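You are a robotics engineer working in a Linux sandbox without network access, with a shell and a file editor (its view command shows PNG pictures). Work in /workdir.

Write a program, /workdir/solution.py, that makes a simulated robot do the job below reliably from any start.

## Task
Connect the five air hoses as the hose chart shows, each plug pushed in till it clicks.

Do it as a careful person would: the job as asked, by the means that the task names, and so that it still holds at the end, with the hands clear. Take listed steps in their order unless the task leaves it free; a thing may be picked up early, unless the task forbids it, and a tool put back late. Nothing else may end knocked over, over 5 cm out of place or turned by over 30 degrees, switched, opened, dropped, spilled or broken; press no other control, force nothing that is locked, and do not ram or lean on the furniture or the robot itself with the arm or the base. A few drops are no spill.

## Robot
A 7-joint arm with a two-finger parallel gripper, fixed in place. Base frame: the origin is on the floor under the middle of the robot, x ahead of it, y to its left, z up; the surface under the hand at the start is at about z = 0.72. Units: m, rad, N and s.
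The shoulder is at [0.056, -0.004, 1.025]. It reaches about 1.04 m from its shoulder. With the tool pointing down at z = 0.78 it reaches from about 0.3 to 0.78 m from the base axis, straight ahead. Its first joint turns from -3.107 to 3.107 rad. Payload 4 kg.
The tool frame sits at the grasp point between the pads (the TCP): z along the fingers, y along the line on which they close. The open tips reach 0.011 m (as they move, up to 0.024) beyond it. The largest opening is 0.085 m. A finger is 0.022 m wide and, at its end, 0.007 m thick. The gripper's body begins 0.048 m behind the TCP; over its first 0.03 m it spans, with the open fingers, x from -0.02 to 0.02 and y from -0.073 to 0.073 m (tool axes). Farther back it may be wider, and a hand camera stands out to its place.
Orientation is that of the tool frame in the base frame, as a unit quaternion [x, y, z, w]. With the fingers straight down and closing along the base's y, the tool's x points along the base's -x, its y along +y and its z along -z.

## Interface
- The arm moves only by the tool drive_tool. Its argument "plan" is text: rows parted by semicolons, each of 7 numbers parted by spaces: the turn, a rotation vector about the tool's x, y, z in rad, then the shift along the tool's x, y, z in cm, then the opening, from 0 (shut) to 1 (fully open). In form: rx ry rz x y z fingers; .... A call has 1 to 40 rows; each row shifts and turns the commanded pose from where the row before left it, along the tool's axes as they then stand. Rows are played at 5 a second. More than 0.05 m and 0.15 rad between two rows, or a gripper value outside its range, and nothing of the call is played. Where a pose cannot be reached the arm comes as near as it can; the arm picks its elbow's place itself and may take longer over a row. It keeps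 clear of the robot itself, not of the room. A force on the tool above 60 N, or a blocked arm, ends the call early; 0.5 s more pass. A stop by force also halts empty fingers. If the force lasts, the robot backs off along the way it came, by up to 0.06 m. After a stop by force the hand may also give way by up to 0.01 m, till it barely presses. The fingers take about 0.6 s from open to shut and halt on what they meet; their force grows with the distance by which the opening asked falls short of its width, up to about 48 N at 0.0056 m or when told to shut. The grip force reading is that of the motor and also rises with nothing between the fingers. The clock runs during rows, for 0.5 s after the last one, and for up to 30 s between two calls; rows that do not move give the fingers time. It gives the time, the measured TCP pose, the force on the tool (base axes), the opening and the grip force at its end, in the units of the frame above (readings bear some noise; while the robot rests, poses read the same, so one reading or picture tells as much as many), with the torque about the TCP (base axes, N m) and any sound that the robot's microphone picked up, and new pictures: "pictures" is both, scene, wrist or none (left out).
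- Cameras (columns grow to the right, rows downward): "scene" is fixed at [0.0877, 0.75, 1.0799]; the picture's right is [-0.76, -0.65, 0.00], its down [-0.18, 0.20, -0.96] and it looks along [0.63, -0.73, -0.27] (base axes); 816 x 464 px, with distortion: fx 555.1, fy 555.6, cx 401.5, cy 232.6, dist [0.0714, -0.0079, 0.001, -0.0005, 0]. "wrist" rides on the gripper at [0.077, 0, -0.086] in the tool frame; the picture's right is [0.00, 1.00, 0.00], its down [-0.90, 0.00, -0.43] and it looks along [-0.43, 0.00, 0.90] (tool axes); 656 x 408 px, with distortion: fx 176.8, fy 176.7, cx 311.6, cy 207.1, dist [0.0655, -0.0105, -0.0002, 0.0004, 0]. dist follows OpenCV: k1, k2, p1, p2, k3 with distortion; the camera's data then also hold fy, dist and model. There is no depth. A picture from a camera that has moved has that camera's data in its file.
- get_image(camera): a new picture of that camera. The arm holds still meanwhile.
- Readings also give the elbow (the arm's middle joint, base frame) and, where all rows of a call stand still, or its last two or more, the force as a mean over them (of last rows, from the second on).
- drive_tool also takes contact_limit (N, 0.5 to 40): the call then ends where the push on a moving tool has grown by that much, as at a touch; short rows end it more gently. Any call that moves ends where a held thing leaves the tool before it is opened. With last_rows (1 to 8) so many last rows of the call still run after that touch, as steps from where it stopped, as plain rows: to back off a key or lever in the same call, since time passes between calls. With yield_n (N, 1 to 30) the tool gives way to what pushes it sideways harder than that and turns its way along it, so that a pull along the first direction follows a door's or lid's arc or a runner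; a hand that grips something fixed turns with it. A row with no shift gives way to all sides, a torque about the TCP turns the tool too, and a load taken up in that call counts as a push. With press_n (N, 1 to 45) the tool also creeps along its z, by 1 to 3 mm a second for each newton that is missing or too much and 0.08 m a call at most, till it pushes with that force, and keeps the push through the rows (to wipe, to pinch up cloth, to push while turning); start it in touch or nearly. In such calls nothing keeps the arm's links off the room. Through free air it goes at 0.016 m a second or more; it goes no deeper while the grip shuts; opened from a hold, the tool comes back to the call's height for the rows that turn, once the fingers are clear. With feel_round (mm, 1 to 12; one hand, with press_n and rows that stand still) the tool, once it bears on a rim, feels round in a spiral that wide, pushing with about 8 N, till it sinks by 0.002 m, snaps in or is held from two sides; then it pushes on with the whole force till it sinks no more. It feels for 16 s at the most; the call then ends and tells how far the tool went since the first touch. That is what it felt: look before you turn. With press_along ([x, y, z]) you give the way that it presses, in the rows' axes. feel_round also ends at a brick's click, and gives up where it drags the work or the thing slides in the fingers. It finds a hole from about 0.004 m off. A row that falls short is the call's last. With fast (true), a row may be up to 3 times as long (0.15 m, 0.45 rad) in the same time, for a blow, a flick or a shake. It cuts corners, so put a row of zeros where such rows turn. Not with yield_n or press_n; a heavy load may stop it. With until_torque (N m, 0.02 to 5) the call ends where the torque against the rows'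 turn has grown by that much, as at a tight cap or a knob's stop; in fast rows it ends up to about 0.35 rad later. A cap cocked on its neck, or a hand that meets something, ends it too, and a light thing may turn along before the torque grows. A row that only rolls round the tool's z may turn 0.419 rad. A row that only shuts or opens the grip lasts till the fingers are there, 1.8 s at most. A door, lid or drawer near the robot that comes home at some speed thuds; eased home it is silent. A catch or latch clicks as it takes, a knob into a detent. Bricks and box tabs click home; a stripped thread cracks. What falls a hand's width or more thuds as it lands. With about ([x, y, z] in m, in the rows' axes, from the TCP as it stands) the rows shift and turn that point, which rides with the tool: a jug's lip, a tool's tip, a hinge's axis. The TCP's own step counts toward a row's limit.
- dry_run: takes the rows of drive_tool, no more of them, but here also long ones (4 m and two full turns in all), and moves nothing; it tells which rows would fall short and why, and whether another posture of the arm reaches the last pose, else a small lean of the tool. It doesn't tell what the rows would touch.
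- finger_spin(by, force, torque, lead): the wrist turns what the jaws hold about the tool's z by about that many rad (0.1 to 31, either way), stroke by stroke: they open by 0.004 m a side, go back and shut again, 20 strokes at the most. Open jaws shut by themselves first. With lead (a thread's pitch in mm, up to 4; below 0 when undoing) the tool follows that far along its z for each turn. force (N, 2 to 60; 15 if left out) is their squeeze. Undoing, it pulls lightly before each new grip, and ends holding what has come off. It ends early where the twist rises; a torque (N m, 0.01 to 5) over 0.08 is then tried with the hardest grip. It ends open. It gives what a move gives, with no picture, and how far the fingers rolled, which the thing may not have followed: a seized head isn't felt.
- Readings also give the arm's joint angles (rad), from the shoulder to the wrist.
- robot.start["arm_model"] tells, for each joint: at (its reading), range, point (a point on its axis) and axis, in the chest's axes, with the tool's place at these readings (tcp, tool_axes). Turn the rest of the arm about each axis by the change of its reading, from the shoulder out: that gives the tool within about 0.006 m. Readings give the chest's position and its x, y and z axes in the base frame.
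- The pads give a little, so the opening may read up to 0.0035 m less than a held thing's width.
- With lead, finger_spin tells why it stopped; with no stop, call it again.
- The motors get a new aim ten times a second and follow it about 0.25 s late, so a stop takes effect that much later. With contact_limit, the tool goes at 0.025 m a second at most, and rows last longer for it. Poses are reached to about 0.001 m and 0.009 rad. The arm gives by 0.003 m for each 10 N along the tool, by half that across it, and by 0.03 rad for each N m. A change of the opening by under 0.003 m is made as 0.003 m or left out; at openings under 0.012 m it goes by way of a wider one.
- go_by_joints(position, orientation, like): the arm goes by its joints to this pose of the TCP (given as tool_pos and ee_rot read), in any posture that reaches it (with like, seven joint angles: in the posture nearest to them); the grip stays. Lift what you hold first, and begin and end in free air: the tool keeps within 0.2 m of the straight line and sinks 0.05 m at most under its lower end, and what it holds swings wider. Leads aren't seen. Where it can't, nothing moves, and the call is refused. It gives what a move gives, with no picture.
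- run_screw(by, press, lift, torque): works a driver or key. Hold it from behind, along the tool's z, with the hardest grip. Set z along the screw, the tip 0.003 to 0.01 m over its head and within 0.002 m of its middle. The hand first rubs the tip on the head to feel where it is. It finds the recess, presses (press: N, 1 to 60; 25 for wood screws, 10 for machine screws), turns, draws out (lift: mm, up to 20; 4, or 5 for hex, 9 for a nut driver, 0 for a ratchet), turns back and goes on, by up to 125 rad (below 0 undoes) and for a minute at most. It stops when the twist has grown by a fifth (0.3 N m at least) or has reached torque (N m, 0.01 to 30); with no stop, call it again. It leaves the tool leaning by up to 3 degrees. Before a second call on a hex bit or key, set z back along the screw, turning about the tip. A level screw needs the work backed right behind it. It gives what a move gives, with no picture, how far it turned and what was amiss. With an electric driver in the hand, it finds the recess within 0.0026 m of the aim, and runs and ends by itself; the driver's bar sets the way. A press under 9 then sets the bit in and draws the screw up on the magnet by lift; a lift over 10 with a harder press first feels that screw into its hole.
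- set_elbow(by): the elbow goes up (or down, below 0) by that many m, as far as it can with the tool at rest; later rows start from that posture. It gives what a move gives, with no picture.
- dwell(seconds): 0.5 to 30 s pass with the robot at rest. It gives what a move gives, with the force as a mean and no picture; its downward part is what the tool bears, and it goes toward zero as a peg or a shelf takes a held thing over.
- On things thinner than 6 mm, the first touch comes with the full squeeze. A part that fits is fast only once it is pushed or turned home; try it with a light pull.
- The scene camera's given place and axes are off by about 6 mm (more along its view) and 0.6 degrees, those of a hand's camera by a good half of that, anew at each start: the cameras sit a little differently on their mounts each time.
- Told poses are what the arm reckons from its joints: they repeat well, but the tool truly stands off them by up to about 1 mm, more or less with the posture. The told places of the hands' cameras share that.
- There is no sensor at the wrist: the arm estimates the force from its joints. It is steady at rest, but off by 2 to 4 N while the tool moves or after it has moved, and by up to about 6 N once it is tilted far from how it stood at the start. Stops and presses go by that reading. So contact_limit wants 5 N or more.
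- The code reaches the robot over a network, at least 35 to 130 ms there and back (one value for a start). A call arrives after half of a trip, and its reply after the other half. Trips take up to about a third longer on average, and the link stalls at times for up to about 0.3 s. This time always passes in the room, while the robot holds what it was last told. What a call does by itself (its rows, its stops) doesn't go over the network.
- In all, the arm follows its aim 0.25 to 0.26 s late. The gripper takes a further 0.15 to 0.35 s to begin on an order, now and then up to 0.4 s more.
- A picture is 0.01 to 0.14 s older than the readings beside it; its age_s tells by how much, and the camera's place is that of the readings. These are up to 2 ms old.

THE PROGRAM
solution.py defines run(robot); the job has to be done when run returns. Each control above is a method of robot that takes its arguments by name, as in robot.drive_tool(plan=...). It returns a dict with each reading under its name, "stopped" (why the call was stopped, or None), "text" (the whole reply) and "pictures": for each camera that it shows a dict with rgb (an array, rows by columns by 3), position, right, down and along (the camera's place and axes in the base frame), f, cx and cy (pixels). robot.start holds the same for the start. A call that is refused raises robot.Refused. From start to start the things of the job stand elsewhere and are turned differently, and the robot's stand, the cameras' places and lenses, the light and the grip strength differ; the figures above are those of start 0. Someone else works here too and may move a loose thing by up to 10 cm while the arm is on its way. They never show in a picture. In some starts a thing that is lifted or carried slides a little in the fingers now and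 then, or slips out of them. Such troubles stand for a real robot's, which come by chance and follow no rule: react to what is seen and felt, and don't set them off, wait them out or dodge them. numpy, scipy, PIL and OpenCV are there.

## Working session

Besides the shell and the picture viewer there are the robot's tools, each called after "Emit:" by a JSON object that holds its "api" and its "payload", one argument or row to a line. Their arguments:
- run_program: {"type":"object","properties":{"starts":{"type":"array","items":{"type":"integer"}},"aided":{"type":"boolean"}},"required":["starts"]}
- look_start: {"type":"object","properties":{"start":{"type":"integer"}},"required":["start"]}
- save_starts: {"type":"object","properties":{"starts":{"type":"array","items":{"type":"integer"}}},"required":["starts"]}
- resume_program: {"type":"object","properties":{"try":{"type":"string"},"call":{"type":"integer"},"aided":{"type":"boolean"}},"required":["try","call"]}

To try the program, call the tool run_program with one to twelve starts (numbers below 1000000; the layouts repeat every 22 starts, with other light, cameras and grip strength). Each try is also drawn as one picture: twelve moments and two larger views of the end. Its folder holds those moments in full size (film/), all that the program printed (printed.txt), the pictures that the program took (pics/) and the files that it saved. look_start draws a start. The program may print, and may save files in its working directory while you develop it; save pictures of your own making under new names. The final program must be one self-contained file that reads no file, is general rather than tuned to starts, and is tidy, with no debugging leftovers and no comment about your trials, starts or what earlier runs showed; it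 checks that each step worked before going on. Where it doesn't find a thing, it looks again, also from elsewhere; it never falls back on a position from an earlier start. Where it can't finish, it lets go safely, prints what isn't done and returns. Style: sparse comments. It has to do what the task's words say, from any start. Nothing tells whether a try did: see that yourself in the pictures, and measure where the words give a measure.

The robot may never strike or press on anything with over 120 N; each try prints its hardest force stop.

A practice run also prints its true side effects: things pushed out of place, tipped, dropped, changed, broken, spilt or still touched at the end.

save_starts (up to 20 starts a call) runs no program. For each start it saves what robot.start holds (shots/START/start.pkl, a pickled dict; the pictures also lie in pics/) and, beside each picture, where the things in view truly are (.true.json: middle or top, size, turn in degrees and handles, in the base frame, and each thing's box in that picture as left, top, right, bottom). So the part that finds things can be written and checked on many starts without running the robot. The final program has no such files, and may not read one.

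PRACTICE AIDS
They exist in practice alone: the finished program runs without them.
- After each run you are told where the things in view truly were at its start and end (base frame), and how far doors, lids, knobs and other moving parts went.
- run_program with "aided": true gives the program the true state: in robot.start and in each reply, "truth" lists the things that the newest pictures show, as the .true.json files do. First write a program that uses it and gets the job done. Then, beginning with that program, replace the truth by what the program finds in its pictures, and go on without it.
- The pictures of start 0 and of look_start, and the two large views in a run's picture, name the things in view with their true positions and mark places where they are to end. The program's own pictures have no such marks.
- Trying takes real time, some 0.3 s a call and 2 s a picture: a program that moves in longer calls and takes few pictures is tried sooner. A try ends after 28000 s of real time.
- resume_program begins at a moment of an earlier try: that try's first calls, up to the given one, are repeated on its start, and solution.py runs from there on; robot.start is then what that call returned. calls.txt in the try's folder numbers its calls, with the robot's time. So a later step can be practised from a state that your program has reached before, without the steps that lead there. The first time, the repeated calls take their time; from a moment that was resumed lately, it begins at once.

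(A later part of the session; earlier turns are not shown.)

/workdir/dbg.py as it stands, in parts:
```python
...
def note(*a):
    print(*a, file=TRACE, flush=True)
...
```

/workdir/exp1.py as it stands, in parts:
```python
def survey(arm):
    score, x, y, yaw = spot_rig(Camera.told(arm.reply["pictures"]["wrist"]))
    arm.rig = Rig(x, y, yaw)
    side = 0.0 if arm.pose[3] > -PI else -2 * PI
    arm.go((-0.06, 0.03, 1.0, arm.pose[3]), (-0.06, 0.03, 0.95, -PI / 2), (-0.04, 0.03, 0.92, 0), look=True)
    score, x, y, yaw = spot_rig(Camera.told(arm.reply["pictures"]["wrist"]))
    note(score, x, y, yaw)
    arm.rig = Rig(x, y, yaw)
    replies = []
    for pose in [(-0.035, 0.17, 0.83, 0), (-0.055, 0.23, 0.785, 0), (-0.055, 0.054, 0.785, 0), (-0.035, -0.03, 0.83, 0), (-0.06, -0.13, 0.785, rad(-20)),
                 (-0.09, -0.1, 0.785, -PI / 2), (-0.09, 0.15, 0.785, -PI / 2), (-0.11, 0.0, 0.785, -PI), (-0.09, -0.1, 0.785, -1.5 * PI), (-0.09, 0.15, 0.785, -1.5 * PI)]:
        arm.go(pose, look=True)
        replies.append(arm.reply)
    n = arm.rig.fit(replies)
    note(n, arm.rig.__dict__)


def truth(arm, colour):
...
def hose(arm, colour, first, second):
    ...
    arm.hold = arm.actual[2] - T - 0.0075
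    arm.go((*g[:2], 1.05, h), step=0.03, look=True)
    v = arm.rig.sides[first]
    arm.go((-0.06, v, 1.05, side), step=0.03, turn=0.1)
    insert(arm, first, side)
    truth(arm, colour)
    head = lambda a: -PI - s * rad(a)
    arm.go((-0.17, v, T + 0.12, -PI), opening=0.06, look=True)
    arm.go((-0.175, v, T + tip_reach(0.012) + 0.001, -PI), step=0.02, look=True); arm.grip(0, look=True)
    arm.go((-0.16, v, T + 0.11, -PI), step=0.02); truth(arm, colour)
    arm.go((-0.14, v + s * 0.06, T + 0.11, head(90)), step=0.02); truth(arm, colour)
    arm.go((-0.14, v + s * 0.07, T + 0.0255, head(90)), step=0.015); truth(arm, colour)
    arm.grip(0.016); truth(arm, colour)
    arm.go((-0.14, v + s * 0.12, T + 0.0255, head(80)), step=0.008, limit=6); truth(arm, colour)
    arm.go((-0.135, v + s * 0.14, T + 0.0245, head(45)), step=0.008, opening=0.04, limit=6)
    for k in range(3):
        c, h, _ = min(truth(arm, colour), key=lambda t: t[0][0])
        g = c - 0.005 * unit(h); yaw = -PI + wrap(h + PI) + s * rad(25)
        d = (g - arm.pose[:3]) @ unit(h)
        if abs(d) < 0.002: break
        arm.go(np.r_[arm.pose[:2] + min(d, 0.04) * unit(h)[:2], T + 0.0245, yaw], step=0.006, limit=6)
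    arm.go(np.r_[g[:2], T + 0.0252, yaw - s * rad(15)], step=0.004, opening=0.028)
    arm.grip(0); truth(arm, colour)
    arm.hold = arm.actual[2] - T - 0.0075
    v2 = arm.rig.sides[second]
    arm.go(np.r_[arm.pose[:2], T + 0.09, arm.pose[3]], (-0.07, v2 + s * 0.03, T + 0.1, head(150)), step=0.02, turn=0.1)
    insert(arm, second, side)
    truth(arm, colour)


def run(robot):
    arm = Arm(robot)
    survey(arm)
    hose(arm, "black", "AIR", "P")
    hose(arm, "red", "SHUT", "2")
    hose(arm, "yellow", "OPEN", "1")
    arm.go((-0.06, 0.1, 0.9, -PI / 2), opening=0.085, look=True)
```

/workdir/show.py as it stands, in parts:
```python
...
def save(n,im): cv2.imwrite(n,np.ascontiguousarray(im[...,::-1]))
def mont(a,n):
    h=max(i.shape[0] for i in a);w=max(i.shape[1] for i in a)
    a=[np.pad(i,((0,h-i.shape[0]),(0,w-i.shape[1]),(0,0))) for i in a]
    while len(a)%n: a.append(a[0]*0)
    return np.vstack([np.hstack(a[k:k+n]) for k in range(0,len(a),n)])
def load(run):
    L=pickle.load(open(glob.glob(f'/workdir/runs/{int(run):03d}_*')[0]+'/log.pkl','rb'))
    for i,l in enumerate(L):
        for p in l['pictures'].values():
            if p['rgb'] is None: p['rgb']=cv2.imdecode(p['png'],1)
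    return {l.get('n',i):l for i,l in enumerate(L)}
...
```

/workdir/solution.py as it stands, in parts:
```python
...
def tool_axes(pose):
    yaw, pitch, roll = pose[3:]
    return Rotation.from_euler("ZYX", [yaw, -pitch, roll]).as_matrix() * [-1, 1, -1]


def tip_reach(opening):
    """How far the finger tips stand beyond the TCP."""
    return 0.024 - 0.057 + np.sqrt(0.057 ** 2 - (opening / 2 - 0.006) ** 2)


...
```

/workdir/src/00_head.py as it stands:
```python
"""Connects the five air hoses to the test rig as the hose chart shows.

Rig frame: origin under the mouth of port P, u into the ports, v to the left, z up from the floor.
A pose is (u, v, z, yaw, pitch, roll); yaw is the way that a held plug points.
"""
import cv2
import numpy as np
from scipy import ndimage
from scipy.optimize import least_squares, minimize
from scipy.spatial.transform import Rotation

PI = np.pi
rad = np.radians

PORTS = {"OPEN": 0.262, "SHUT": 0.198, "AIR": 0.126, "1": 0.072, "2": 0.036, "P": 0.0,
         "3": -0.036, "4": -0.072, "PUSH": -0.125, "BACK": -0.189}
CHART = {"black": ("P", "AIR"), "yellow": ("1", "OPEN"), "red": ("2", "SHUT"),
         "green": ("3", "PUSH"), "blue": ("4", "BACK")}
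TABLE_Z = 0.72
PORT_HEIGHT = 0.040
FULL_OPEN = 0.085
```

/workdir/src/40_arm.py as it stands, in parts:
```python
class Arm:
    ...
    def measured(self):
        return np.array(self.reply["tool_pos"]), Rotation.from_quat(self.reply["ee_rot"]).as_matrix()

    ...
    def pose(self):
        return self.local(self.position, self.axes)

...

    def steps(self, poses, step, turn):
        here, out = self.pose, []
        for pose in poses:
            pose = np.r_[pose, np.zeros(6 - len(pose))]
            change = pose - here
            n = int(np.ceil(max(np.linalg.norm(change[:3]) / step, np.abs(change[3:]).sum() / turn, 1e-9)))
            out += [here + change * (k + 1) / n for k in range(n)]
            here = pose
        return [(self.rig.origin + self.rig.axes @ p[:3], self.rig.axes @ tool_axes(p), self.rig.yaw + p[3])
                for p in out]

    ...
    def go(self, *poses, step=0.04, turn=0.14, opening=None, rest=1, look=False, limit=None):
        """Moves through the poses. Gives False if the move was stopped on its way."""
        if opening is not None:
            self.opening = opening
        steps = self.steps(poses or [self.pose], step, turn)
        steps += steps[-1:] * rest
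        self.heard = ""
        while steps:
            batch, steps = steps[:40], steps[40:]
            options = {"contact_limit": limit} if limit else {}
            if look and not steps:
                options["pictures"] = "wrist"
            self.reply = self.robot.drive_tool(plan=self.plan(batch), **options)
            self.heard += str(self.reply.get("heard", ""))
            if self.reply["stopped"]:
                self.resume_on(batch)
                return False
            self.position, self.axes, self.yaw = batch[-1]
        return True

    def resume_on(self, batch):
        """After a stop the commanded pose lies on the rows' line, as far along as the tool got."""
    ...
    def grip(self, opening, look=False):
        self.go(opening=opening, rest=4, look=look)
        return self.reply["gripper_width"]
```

```bash
cd /workdir; grep -h -o "stopped in row [0-9]*: .*" runs/007_start10/trace.txt | sort | uniq | head -0; python3 - <<'EOF'
from show import *
L=load(7)
S=set()
for l in L.values():
    for k,v in l.items():
        if k.startswith('stopped in') or k.startswith('out of'): S.add(str(v)[:260])
for s in list(S)[:12]:
    if 'joint 4' not in s: print(s)
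print(L[35]['text'].split('\n')[0:2], L[35]['stopped'])
print(L[13]['rig'])
EOF
python3 - <<'EOF'
import re
s=open('/workdir/src/40_arm.py').read()
s=s.replace('''            if self.reply["stopped"]:
                self.resume_on(batch)
                return False
''','''            if "on the row's line" in str(self.reply["stopped"]):
                self.resume_on(batch)
                return False
            if self.reply["stopped"] or "out of reach" in self.reply["text"]:
                self.yaw = min(batch, key=lambda b: np.linalg.norm(b[1] - self.measured()[1]))[2]
                self.position, self.axes = self.measured()
                return False
''')
s=s.replace('''    def steps(self, poses''','''    def leaned(self, pose, may_pitch=True):
        """The pose with the least lean that keeps the wrist neither too near the shoulder nor too far."""
        offset = pose[:3] - (SHOULDER - self.rig.origin) @ self.rig.axes
        outward = np.arctan2(offset[1], offset[0]) - pose[3]
        way = np.array([-np.cos(outward) * may_pitch, -np.sin(outward)])
        way /= np.linalg.norm(way) + 1e-9
        for lean in sorted(rad(np.arange(-35, 36)), key=abs):
            leaned = np.r_[pose[:4], lean * way]
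            if NEAREST <= np.linalg.norm(offset - HAND_LENGTH * tool_axes(leaned)[:, 2]) <= FARTHEST:
                return leaned
        return np.r_[pose[:4], 0, 0]

    def steps(self, poses''')
s=s.replace("pose = np.r_[pose, np.zeros(6 - len(pose))]","pose = self.leaned(np.array(pose)) if len(pose) == 4 else np.array(pose)")
open('/workdir/src/40_arm.py','w').write(s)
open('/workdir/src/00_head.py','a').write('''SHOULDER = np.array([0.06, 0.0, 1.025])
HAND_LENGTH = 0.3095
NEAREST, FARTHEST = 0.25, 0.715
''')
s=open('/workdir/exp1.py').read()
s=s.replace("arm.go((-0.175, v, T + tip_reach(0.012) + 0.001, -PI), step=0.02, look=True);","assert arm.go((-0.175, v, T + tip_reach(0.012) + 0.003, -PI), step=0.02, look=True);")
s=s.replace("(-0.14, v","(-0.13, v").replace("(-0.135, v","(-0.125, v").replace("s * 0.07, T","s * 0.08, T")
s=s.replace('''    hose(arm, "black", "AIR", "P")
    hose(arm, "red", "SHUT", "2")
    hose(arm, "yellow", "OPEN", "1")
''','''    hose(arm, "yellow", "OPEN", "1")
    hose(arm, "black", "AIR", "P")
    hose(arm, "red", "SHUT", "2")
''').replace("    note(n, arm.rig.__dict__)","    note(n, arm.rig.__dict__)\n    arm.rig.table=0.7205")
s=s.replace("    arm.grip(0); truth(arm, colour)\n","    assert 0.013 < arm.grip(0) < 0.016; truth(arm, colour)\n")
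open('/workdir/exp1.py','w').write(s)
EOF
cat src/[0-4]*.py exp1.py dbg.py > solution.py
```

```text
the force on the tool changed by as much as was asked; the commanded pose now lies on the row's line, as far along as the tool got
the arm was blocked (hand on something outside); the commanded pose is now the measured one
the force on the tool passed its limit at 80 N (the readings are from after the stop); the commanded pose is now the measured one
row 11 (row 11: joint 6 at its end (1 is at the shoulder); short by 0.027 m and 0.0 rad)
the held thing left the tool; the commanded pose is now the measured one
['time: 87.6', 'tool_pos: [0.263, 0.0187, 0.8296]'] None
{'origin': array([ 0.43282017, -0.10794049,  0.        ]), 'yaw': np.float64(0.0007748324577388891), 'table': np.float64(0.7219619501697512), 'sides': {'OPEN': np.float64(0.25801556880535276), 'SHUT': np.float64(0.1979339965167551), 'AIR': np.float64(0.12597923734908079), '1': np.float64(0.07211581089028364), '2': np.float64(0.0359916864973971), 'P': np.float64(4.598584610031605e-05), '3': np.float64(-0.035901467077587186), '4': np.float64(-0.07192196419411374), 'PUSH': np.float64(-0.12489203781840004), 'BACK': np.float64(-0.18875102322825063)}, 'mount': array([ 0.00497672,  0.00190261,  0.00084989, -0.00351319,  0.00228434,
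       -0.00698418])}
```

Emit:
{"api": "run_program", "payload": {
  "starts": [14],
  "aided": true
}}

```text
start 14: the program ran to its end; ended at 365 s after 193 calls; force stops 0; side effects: none; picture: runs/008_start14/film.png
truly, at the start (base frame, m): black air hose middle [0.069, 0.741, 0.724]; black hose plug middle [-0.033, 0.647, 0.727], turned -47.0 degrees; black hose plug middle [0.169, 0.836, 0.727], turned 133.0 degrees; yellow air hose middle [0.174, 0.685, 0.724]; yellow hose plug middle [0.081, 0.569, 0.727], turned -39.0 degrees; yellow hose plug middle [0.267, 0.801, 0.727], turned 141.0 degrees; red air hose middle [0.11, 0.704, 0.724]; red hose plug middle [0.007, 0.598, 0.727], turned -44.0 degrees; red hose plug middle [0.214, 0.811, 0.727], turned 136.0 degrees; green air hose middle [0.576, 0.296, 0.724]; green hose plug middle [0.472, 0.204, 0.727], turned -49.0 degrees; green hose plug middle [0.68, 0.388, 0.727], turned 131.0 degrees; blue air hose middle [0.546, 0.204, 0.724]; blue hose plug middle [0.457, 0.097, 0.727], turned -40.0 degrees; blue hose plug middle [0.633, 0.311, 0.727], turned 140.0 degrees; hose chart middle [0.493, 0.578, 0.853], turned -37.0 degrees
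truly, at the end (base frame, m): black air hose middle [0.155, 0.395, 0.735]; black hose plug middle [0.251, 0.488, 0.76], turned 136.0 degrees; black hose plug middle [0.075, 0.328, 0.656], turned -65.0 degrees; yellow air hose middle [0.172, 0.472, 0.752]; yellow hose plug middle [0.158, 0.581, 0.76], turned 136.0 degrees; yellow hose plug middle [0.285, 0.447, 0.76], turned 133.0 degrees; red air hose middle [0.16, 0.411, 0.751]; red hose plug middle [0.196, 0.535, 0.76], turned 137.0 degrees; red hose plug middle [0.215, 0.285, 0.729], turned 36.0 degrees; green air hose middle [0.576, 0.296, 0.724]; green hose plug middle [0.472, 0.204, 0.727], turned -49.0 degrees; blue air hose middle [0.546, 0.204, 0.724]; blue hose plug middle [0.457, 0.097, 0.727], turned -40.0 degrees; blue hose plug middle [0.633, 0.311, 0.727], turned 140.0 degrees; hose chart middle [0.493, 0.578, 0.853], turned -37.0 degrees
truly, parts that move: card tray right inner wall turns from 90 (shut) to 0 (open) degrees: 0 at the start, 0 to 0 on the way, 0 at the end; card tray right wall top turns from 90 (shut) to 0 (open) degrees: 0 at the start, 0 to 0 on the way, 0 at the end; card tray right outer wall turns from 90 (shut) to 0 (open) degrees: 0 at the start, 0 to 0 on the way, 0 at the end
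```

```bash
cd /workdir; grep -v "hose/truth" runs/008_start14/trace.txt | awk 'NR>14' | grep -E "truth|snap|stopped|reach|hose \[" | sed -e 's/stopped in row.*/STOP/' -e 's/ q7 / q/' -e 's/ hose / /' -e 's/\(\[-0.01[0-9]*, [0-9.]*, 0.76\], -*[0-9]*, [0-9]*\)/A/' -e 's/    truth [a-z]*/   ->/' | cut -c1-110 | awk '/->/{printf "%s",$0; next}{printf "\n%s",$0}' | head -90; grep -o "'sides.*" runs/008_start14/trace.txt | sed 's/np.float64//g' | cut -c1-150
```

```text
12 35s [-0.0493 0.3597 0.9496] 180 0 0 w29.6 F[1 -1 1] q-0.7    -> [([-0.074, 0.304, 0.727], -174, 90), ([0.222, 0.337, 0.727], 6, 90)]
14 38s [-0.0690 0.3043 0.7905] -174 0 0 w29.6 F[1 -1 -0] q-0.6 PIC
15 39s [-0.0690 0.3040 0.7456] -174 0 0 w29.6 F[1 -0 1] q-0.6 
16 41s [-0.0691 0.3039 0.7456] -174 0 0 w14.8 F[1 -0 1] q-0.6 PIC
17 44s [-0.0690 0.3042 1.0504] -174 0 0 w14.8 F[1 -1 0] q-0.6 PIC
18 51s [-0.0595 0.2578 1.0499] -0 -0 -0 w15.2 F[1 -1 -0] q2.3 
28 68s hose/insert [-0.0146 0.2585 0.7787] 0 -2 -1 w14.8 F[-28 -7 8] q2.3  heard: snap   -> [(A), ([-0.265, 0.266, 0.642], 170, 33)]
33 79s [-0.1700 0.2578 0.8405] 180 0 -0 w60.0 F[2 -0 1] q-0.7 PIC
34 81s [-0.1753 0.2577 0.7470] 180 0 -0 w60.0 F[1 -0 0] q-0.6 PIC
35 83s [-0.1752 0.2579 0.7471] 180 0 -0 w4.4 F[0 -0 -0] q-0.6 PIC
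36 85s [-0.1595 0.2575 0.8302] 180 0 -0 w4.4 F[2 -1 -2] q-0.6    -> [(A), ([-0.248, 0.26, 0.723], 169, 32)]
38 89s [-0.1295 0.1979 0.8299] -90 -0 -0 w4.4 F[2 0 -2] q0.7    -> [([-0.012, 0.258, 0.761], 0, 88), ([-0.13, 0.094, 0.738], -110, 49)]
40 92s [-0.1309 0.1780 0.7461] -90 -0 -0 w4.4 F[1 0 2] q0.8    -> [(A), ([-0.137, 0.049, 0.729], -84, 94)]
42 95s [-0.1308 0.1780 0.7463] -90 -0 -0 w16.4 F[1 -0 1] q0.8    -> [(A), ([-0.138, 0.057, 0.728], -85, 90)]
44 98s [-0.1305 0.1379 0.7457] -100 -0 -0 w16.4 F[-0 0 0] q0.7    -> [(A), ([-0.138, 0.054, 0.728], -87, 90)]
46 101s [-0.1255 0.1174 0.7447] -135 -0 0 w40.4 F[0 0 0] q0.3    -> [(A), ([-0.142, 0.05, 0.728], -94, 90)]
48 104s [-0.1285 0.0782 0.7448] -119 -0 0 w40.4 F[1 0 0] q0.5    -> [(A), ([-0.141, 0.047, 0.728], -94, 89)]
50 107s [-0.1305 0.0516 0.7448] -119 -0 0 w40.4 F[0 -0 0] q0.6    -> [(A), ([-0.136, 0.052, 0.728], -87, 88)]
52 110s [-0.1302 0.0581 0.7452] -112 -0 0 w40.4 F[1 -1 0] q0.7 
53 111s [-0.1374 0.0575 0.7459] -97 -0 0 w28.4 F[0 -2 -0] q0.8 
54 113s [-0.1375 0.0575 0.7460] -97 -0 0 w14.8 F[0 -2 -0] q0.8    -> [(A), ([-0.137, 0.062, 0.728], -97, 90)]
56 118s [-0.0708 0.0424 0.8200] -30 0 0 w14.8 F[0 1 -2] q1.9    -> [(A), ([-0.016, 0.073, 0.76], -1, 91)]
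72 145s [-0.0502 0.3599 0.9489] 180 0 -0 w30.0 F[2 -1 0] q-0.8    -> [([-0.099, 0.439, 0.727], 178, 90), ([0.177, 0.43, 0.727], -2, 90)]
74 148s [-0.0950 0.4391 0.7893] 178 -0 -0 w30.0 F[2 -0 -0] q-1.0 PIC
75 149s [-0.0943 0.4395 0.7451] 178 -0 -0 w30.0 F[-0 -0 -0] q-1.0 
76 151s [-0.0943 0.4395 0.7454] 178 -0 -0 w14.8 F[0 -0 -0] q-1.0 PIC
77 154s [-0.0945 0.4394 1.0493] 178 -3 -4 w14.8 F[1 -0 -0] q-1.0 PIC
78 162s [-0.0614 0.1264 1.0501] -0 -0 -0 w14.8 F[1 0 0] q2.4 
88 178s hose/insert [-0.0153 0.1266 0.7770] 0 -2 -1 w14.8 F[-26 -4 6] q2.3  heard: snap   -> [(A), ([-0.258, 0.137, 0.663], 173, 40)]
93 189s [-0.1706 0.1272 0.8402] 180 -0 0 w60.0 F[0 -0 -0] q-0.4 PIC
94 191s [-0.1760 0.1266 0.7473] 180 -0 0 w60.0 F[1 -1 -0] q-0.4 PIC
95 193s [-0.1760 0.1266 0.7474] 180 -0 0 w4.4 F[1 -1 -0] q-0.4 PIC
96 195s [-0.1605 0.1268 0.8305] 180 -0 0 w4.4 F[3 1 -3] q-0.4    -> [(A), ([-0.228, 0.158, 0.738], 144, 35)]
98 199s [-0.1309 0.0666 0.8300] -90 0 -0 w4.4 F[1 0 -1] q1.0    -> [(A), ([-0.164, -0.003, 0.74], -135, 39)]
100 202s [-0.1314 0.0468 0.7467] -90 -0 0 w4.4 F[2 1 3] q1.0    -> [(A), ([-0.184, -0.045, 0.728], -121, 91)]
102 205s [-0.1316 0.0467 0.7462] -90 0 0 w16.4 F[0 -1 1] q1.0    -> [(A), ([-0.185, -0.046, 0.728], -118, 87)]
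104 209s [-0.1317 0.0066 0.7459] -100 0 -0 w16.4 F[2 -0 -1] q0.9    -> [(A), ([-0.176, -0.058, 0.73], -119, 77)]
106 211s [-0.1266 -0.0135 0.7450] -135 -0 0 w40.4 F[1 0 1] q0.6    -> [(A), ([-0.172, -0.056, 0.73], -119, 75)]
108 215s [-0.1459 -0.0487 0.7450] -144 -0 -0 w40.4 F[1 1 0] q0.6    -> [(A), ([-0.158, -0.064, 0.73], -109, 75)]
110 217s [-0.1508 -0.0616 0.7447] -134 -0 0 w40.4 F[2 -0 -0] q0.7    -> [(A), ([-0.157, -0.06, 0.73], -104, 77)]
112 219s [-0.1490 -0.0563 0.7445] -129 -0 0 w40.4 F[1 -1 0] q0.7 
113 221s [-0.1570 -0.0545 0.7454] -114 0 0 w28.4 F[1 -1 0] q0.9 
114 223s [-0.1571 -0.0546 0.7454] -114 0 -0 w14.4 F[1 -1 -0] q0.9    -> [(A), ([-0.157, -0.053, 0.73], -118, 76)]
116 228s [-0.0715 -0.0296 0.8204] -31 0 -0 w14.8 F[0 -1 0] q2.0    -> [(A), ([-0.242, 0.127, 0.658], 176, 30)]
132 255s [-0.0494 0.3600 0.9500] 180 0 0 w30.0 F[2 -1 0] q-0.8    -> [([-0.106, 0.376, 0.727], -179, 90), ([0.191, 0.381, 0.727], 1, 90)]
134 258s [-0.1002 0.3771 0.7904] -179 -0 0 w30.0 F[0 -1 -0] q-0.9 PIC
135 259s [-0.1003 0.3766 0.7459] -179 -0 0 w30.0 F[1 -1 0] q-0.9 
136 261s [-0.1003 0.3767 0.7462] -179 -0 0 w14.8 F[1 -0 0] q-0.9 PIC
137 264s [-0.1002 0.3765 1.0512] -179 0 0 w14.8 F[2 -0 0] q-0.9 PIC
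138 272s [-0.0609 0.1984 1.0509] -1 -0 -0 w14.8 F[1 0 0] q2.3 
141 278s hose/insert [-0.0288 0.1987 0.7788] -1 -0 -0 w14.4 F[1 0 -1] q2.2  STOP   -> [([-0.016, 0.198, 0.759], 0, 92), ([-0.268, 0.211, 0.637], -179, 31)]
154 300s [-0.1700 0.1992 0.8410] 179 -0 -0 w60.0 F[0 -0 1] q-0.6 PIC
155 302s [-0.1750 0.1995 0.7474] 179 -0 0 w60.0 F[1 -0 0] q-0.6 PIC
156 304s [-0.1750 0.1995 0.7477] 179 -0 0 w4.8 F[1 -0 0] q-0.6 PIC
157 306s [-0.1591 0.1991 0.8303] 179 -0 0 w4.8 F[3 0 -2] q-0.6    -> [([-0.016, 0.198, 0.761], 0, 88), ([-0.248, 0.216, 0.716], 171, 29)]
159 310s [-0.1296 0.1389 0.8303] -91 0 -0 w4.8 F[3 1 -2] q0.8    -> [([-0.016, 0.198, 0.761], 0, 88), ([-0.143, 0.029, 0.737], -102, 50)]
161 313s [-0.1284 0.1201 0.7499] -90 -0 0 w4.8 F[2 1 8] q0.8    -> [(A), ([-0.158, -0.011, 0.728], -101, 92)]
163 317s [-0.1287 0.1203 0.7513] -90 -0 0 w15.6 F[-2 0 2] q0.8    -> [(A), ([-0.158, -0.008, 0.728], -98, 90)]
165 319s [-0.1288 0.1159 0.7509] -92 -0 0 w15.6 F[1 -0 2] q0.8  STOP   -> [(A), ([-0.157, -0.005, 0.728], -99, 90)]
167 323s [-0.1245 0.0583 0.7497] -136 -1 -0 w40.0 F[-0 -0 1] q0.4    -> [(A), ([-0.162, -0.013, 0.728], -108, 85)]
169 326s [-0.1377 0.0206 0.7490] -134 -0 -0 w40.0 F[1 0 -0] q0.5    -> [(A), ([-0.155, -0.015, 0.728], -101, 85)]
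171 330s [-0.1447 -0.0113 0.7485] -127 -0 -0 w40.0 F[1 1 0] q0.6    -> [(A), ([-0.149, -0.008, 0.728], -92, 85)]
173 332s [-0.1442 -0.0024 0.7486] -118 -0 0 w40.0 F[2 -1 -0] q0.7 
174 333s [-0.1499 -0.0030 0.7491] -103 -0 0 w28.0 F[2 0 0] q0.8 
175 335s [-0.1495 -0.0022 0.7491] -103 -0 0 w14.8 F[1 0 1] q0.8    -> [(A), ([-0.15, -0.003, 0.728], -105, 85)]
177 340s [-0.0716 0.0046 0.8246] -31 -0 0 w14.8 F[0 -1 -0] q1.9 
180 346s hose/insert [-0.0251 0.0346 0.7863] -1 -0 0 w14.8 F[-0 -0 -1] q2.3  STOP   -> [(A), ([-0.179, 0.008, 0.729], -99, 82)]'sides': {'OPEN': (0.2579147436327343), 'SHUT': (0.1979224034470777), 'AIR': (0.12598700554582512), '1': (0.0719418598557654), '2': (0.036080573529732
```

```bash
cd /workdir; sed -n '/^116 /,/^131 /p;/^139 /,/^153 /p' runs/008_start14/trace.txt | cut -c1-90 | grep -v truth | awk '{print $1,$4,$5,$6,$10,$11,$12,$13}' | paste - - - ; python3 show.py 8 3 h93 h111 h115 h154 h162 h193; cp v/a.png v/b.png;  python3 show.py 8 4 z19 z57 z117 z139;  python3 -c "
from show import *
save('v/a.png',mont([cv2.imread(f'v/{n}.png')[...,::-1] for n in 'ba'],1))"
```

```text
116 [-0.0715 -0.0296 0.8204] w14.8 F[0 -1 0]	117 [-0.0411 -0.0000 0.7783] w14.8 F[1 0 -1]	118 [-0.0317 0.0005 0.7781] w14.4 F[0 -1 -1]
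119 [-0.0216 0.0004 0.7782] w14.4 F[-0 1 1]	120 [-0.0213 0.0004 0.7785] w14.4 F[-6 1 3]	121 [-0.0211 0.0005 0.7786] w14.4 F[-11 1 4]
122 [-0.0210 0.0005 0.7788] w14.4 F[-15 1 6]	123 [-0.0208 0.0005 0.7789] w14.4 F[-21 -1 8]	124 [-0.0207 0.0005 0.7791] w14.4 F[-26 -0 10]
125 [-0.0206 0.0005 0.7792] w14.4 F[-32 -0 14]	126 [-0.0203 0.0005 0.7793] w14.4 F[-35 -1 15]	127 [-0.0201 0.0006 0.7792] w14.4 F[-37 1 15]
128 [-0.0233 -0.0004 0.7784] w14.4 F[1 -0 -0]	129 [-0.0234 -0.0002 0.7784] w23.2 F[2 -0 0]	130 [-0.0284 -0.0000 0.8581] w23.2 F[1 -0 -1]
139 [-0.0406 0.1981 0.7786] w14.4 F[1 0 0]	140 [-0.0306 0.1979 0.7790] w14.4 F[0 -0 1]	141 [-0.0288 0.1987 0.7788] w14.4 F[1 0 -1]
142 [-0.0288 0.1985 0.7789] w14.4 F[-4 -0 0]	143 [-0.0287 0.1987 0.7786] w14.4 F[-8 -0 1]	144 [-0.0249 0.1984 0.7764] w14.4 F[-6 -1 -1]
145 [-0.0228 0.1984 0.7766] w14.4 F[-9 -0 -2]	146 [-0.0222 0.1984 0.7767] w14.4 F[-13 -1 -0]	147 [-0.0222 0.1984 0.7769] w14.4 F[-18 -2 1]
148 [-0.0217 0.1985 0.7770] w14.4 F[-21 -3 3]	149 [-0.0209 0.1986 0.7770] w14.4 F[-26 -4 4]	150 [-0.0212 0.1986 0.7768] w14.4 F[2 0 -5]
151 [-0.0211 0.1985 0.7769] w23.2 F[0 -1 -1]	152 [-0.0263 0.1983 0.8594] w23.2 F[2 -1 -1]	
```

View /workdir/v/a.png

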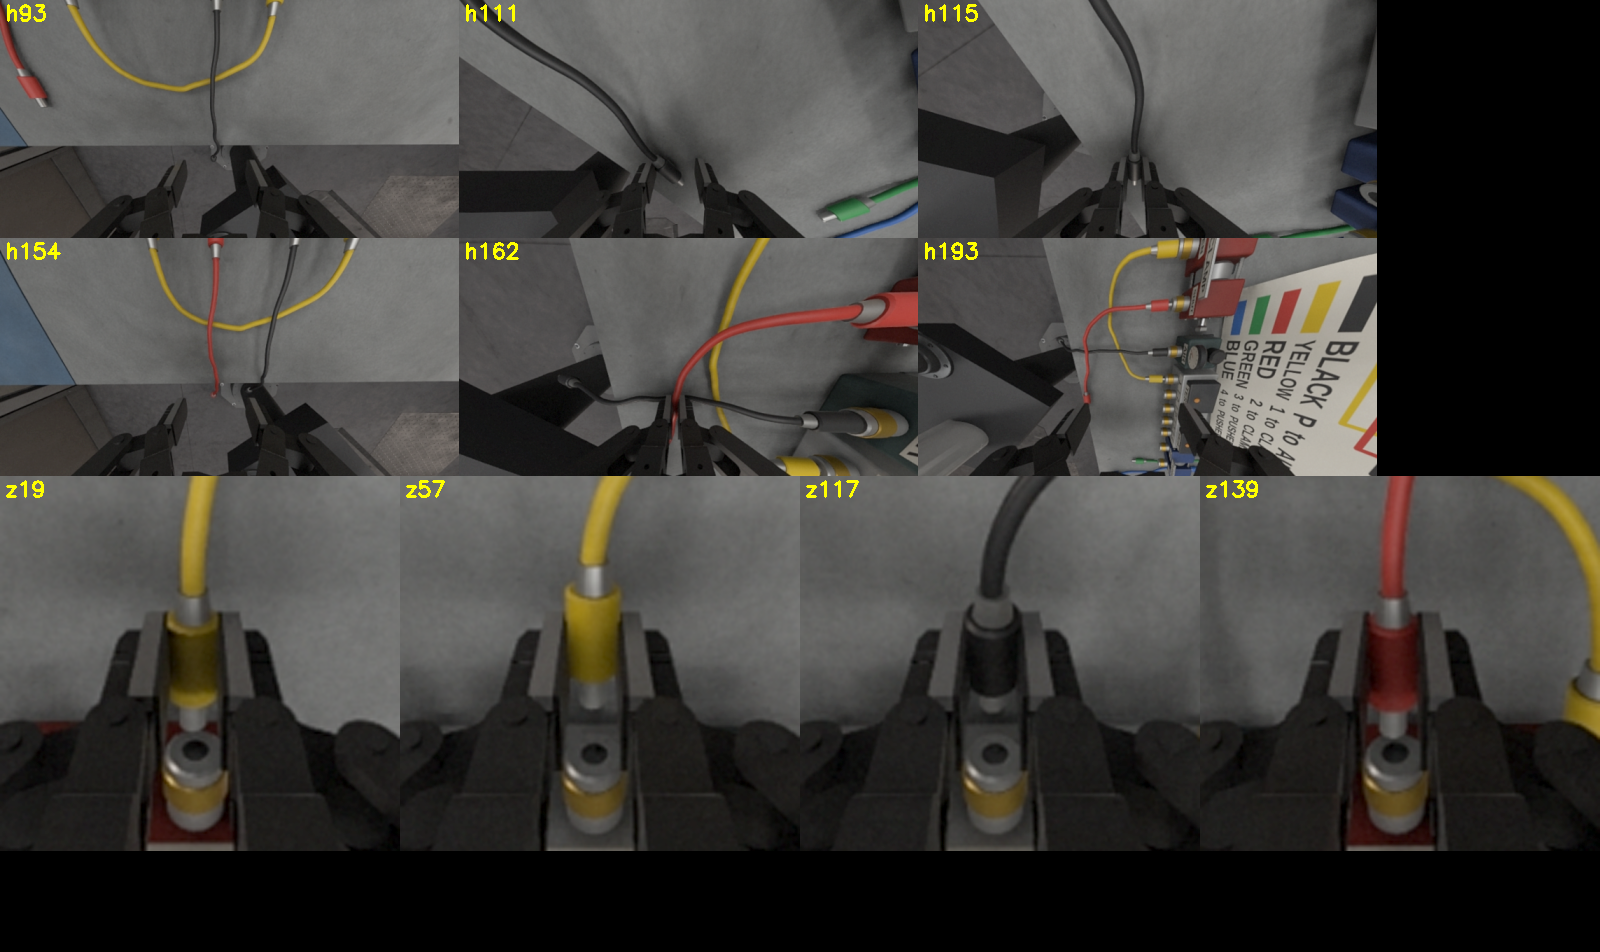

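```bash
cd /workdir; ls; ls runs; cat src/00_head.py src/10_cam.py src/15_mask.py
```

```text
ba0.py
coarse.py
dbg.py
exp1.py
exp_head.py
lay.py
lib.py
pics
runs
shots
show.py
solution.py
src
start0
v
003_start2
004_start2
005_start2
006_start2
007_start10
008_start14
"""Connects the five air hoses to the test rig as the hose chart shows.

Rig frame: origin under the mouth of port P, u into the ports, v to the left, z up from the floor.
A pose is (u, v, z, yaw, pitch, roll); yaw is the way that a held plug points.
"""
import cv2
import numpy as np
from scipy import ndimage
from scipy.optimize import least_squares, minimize
from scipy.spatial.transform import Rotation

PI = np.pi
rad = np.radians

PORTS = {"OPEN": 0.262, "SHUT": 0.198, "AIR": 0.126, "1": 0.072, "2": 0.036, "P": 0.0,
         "3": -0.036, "4": -0.072, "PUSH": -0.125, "BACK": -0.189}
CHART = {"black": ("P", "AIR"), "yellow": ("1", "OPEN"), "red": ("2", "SHUT"),
         "green": ("3", "PUSH"), "blue": ("4", "BACK")}
TABLE_Z = 0.72
PORT_HEIGHT = 0.040
FULL_OPEN = 0.085
SHOULDER = np.array([0.06, 0.0, 1.025])
HAND_LENGTH = 0.3095
NEAREST, FARTHEST = 0.25, 0.715


def unit(angle):
    return np.array([np.cos(angle), np.sin(angle), 0.0])


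def wrap(angle):
    return (angle + PI) % (2 * PI) - PI


def turn_z(angle):
    return Rotation.from_euler("z", angle).as_matrix()


def tool_axes(pose):
    yaw, pitch, roll = pose[3:]
    return Rotation.from_euler("ZYX", [yaw, -pitch, roll]).as_matrix() * [-1, 1, -1]


def tip_reach(opening):
    """How far the finger tips stand beyond the TCP."""
    return 0.024 - 0.057 + np.sqrt(0.057 ** 2 - (opening / 2 - 0.006) ** 2)


def sample(image, pixels):
    return ndimage.map_coordinates(image, [pixels[..., 1], pixels[..., 0]], order=1, mode="constant")


class Camera:
    def __init__(self, picture, position, axes):
        self.picture, self.position, self.axes = picture, position, axes
        self.focal = np.array([picture["f"], picture.get("fy", picture["f"])])
        self.centre = np.array([picture["cx"], picture["cy"]])
        self.dist = np.array(picture.get("dist", np.zeros(5)), float)

    @classmethod
    def told(cls, picture):
        axes = np.array([picture["right"], picture["down"], picture["along"]], float).T
        return cls(picture, np.array(picture["position"], float), Rotation.from_matrix(axes).as_matrix())

    def remounted(self, mount):
        return Camera(self.picture, self.position + self.axes @ mount[:3],
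                      self.axes @ Rotation.from_rotvec(mount[3:]).as_matrix())

    def within(self, origin, axes):
        return Camera(self.picture, (self.position - origin) @ axes, axes.T @ self.axes)

    def project(self, points):
        c = (np.asarray(points) - self.position) @ self.axes
        depth = np.maximum(c[..., 2], 1e-6)
        x, y = c[..., 0] / depth, c[..., 1] / depth
        r2 = x * x + y * y
        k1, k2, p1, p2, k3 = self.dist
        r2c = np.minimum(r2, 4.5)
        gain = 1 + r2c * (k1 + r2c * (k2 + r2c * k3))
        bent = np.stack([x * gain + 2 * p1 * x * y + p2 * (r2 + 2 * x * x),
                         y * gain + 2 * p2 * x * y + p1 * (r2 + 2 * y * y)], -1)
        return np.where((r2 < 4.5)[..., None], bent * self.focal + self.centre, -99.0)

    def rays(self, pixels):
        matrix = np.array([[self.focal[0], 0, self.centre[0]], [0, self.focal[1], self.centre[1]], [0, 0, 1]])
        flat = cv2.undistortPoints(np.asarray(pixels, float).reshape(-1, 1, 2), matrix, self.dist)[:, 0]
        return (np.c_[flat, np.ones(len(flat))] @ self.axes.T).reshape(*np.shape(pixels)[:-1], 3)


def white_balanced(rgb):
    image = rgb.astype(np.float32) + 4
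    logs = np.log(image)
    tint = np.stack([logs[..., 0] - logs[..., 1], logs[..., 2] - logs[..., 1]], -1)
    tint = tint[(image.mean(2) > 45) & (image.max(2) < 240)][::7]
    cast = np.zeros(2)
    for reach in (0.25, 0.15, 0.1, 0.07):
        near = tint[np.linalg.norm(tint - cast, axis=1) < reach]
        if len(near) > 100:
            cast = np.median(near, axis=0)
    return image * np.exp([-cast[0], 0, -cast[1]]).astype(np.float32)


def hues(image):
    r, g, b = image[..., 0], image[..., 1], image[..., 2]
    top = image.max(2) + 10
    return {"red": (r - np.maximum(g, b)) / top, "blue": (b - np.maximum(r, g)) / top,
            "yellow": (np.minimum(r, g) - b) / top, "green": (g - np.maximum(r, b)) / top}


def grid(xs, ys, z):
    x, y = np.meshgrid(xs, ys, indexing="ij")
    return np.stack([x, y, np.full_like(x, z)], -1)


LENS_PLACE = np.array([0.0772, 0.0, -0.0862])
LENS_AXES = np.array([[0, -0.9022, -0.4313], [1, 0, 0], [0, -0.4313, 0.9022]])


def hand_camera(reply, mount):
    """The wrist camera in the tool frame."""
    return Camera(reply["pictures"]["wrist"], LENS_PLACE, LENS_AXES).remounted(mount)


def finger_free(reply, mount):
    """1 where the wrist picture is not hidden by the gripper."""
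    camera = hand_camera(reply, mount)
    gap, tip = reply["gripper_width"] / 2, tip_reach(min(reply["gripper_width"], FULL_OPEN))
    free = np.ones(camera.picture["rgb"].shape[:2], np.float32)
    parts = [((0.0115, gap, gap + 0.008, tip), (0.0115, gap, gap + 0.008, tip - 0.04)),
             ((0.012, gap + 0.005, gap + 0.016, tip - 0.012), (0.016, gap + 0.002, gap + 0.026, tip - 0.045)),
             ((0.02, gap - 0.001, gap + 0.036, tip - 0.042), (0.02, min(gap, 0.012), 0.08, -0.075)),
             ((0.02, -0.01, 0.04, -0.05), (0.035, -0.01, 0.04, -0.075))]
    for part in parts:
        for side in (-1, 1):
            ends = np.array([[(x * half, side * y, z) for x in (-1, 1) for y in (inner, outer)]
                             for half, inner, outer, z in part])
            corners = np.concatenate([ends[0] + t * (ends[1] - ends[0]) for t in np.linspace(0, 1, 6)])
            pixels = camera.project(corners)
            pixels = pixels[pixels[:, 0] != -99]
            cv2.fillConvexPoly(free, cv2.convexHull(np.round(pixels).astype(np.int32)), 0)
    free[330:] = 0
    return free
```

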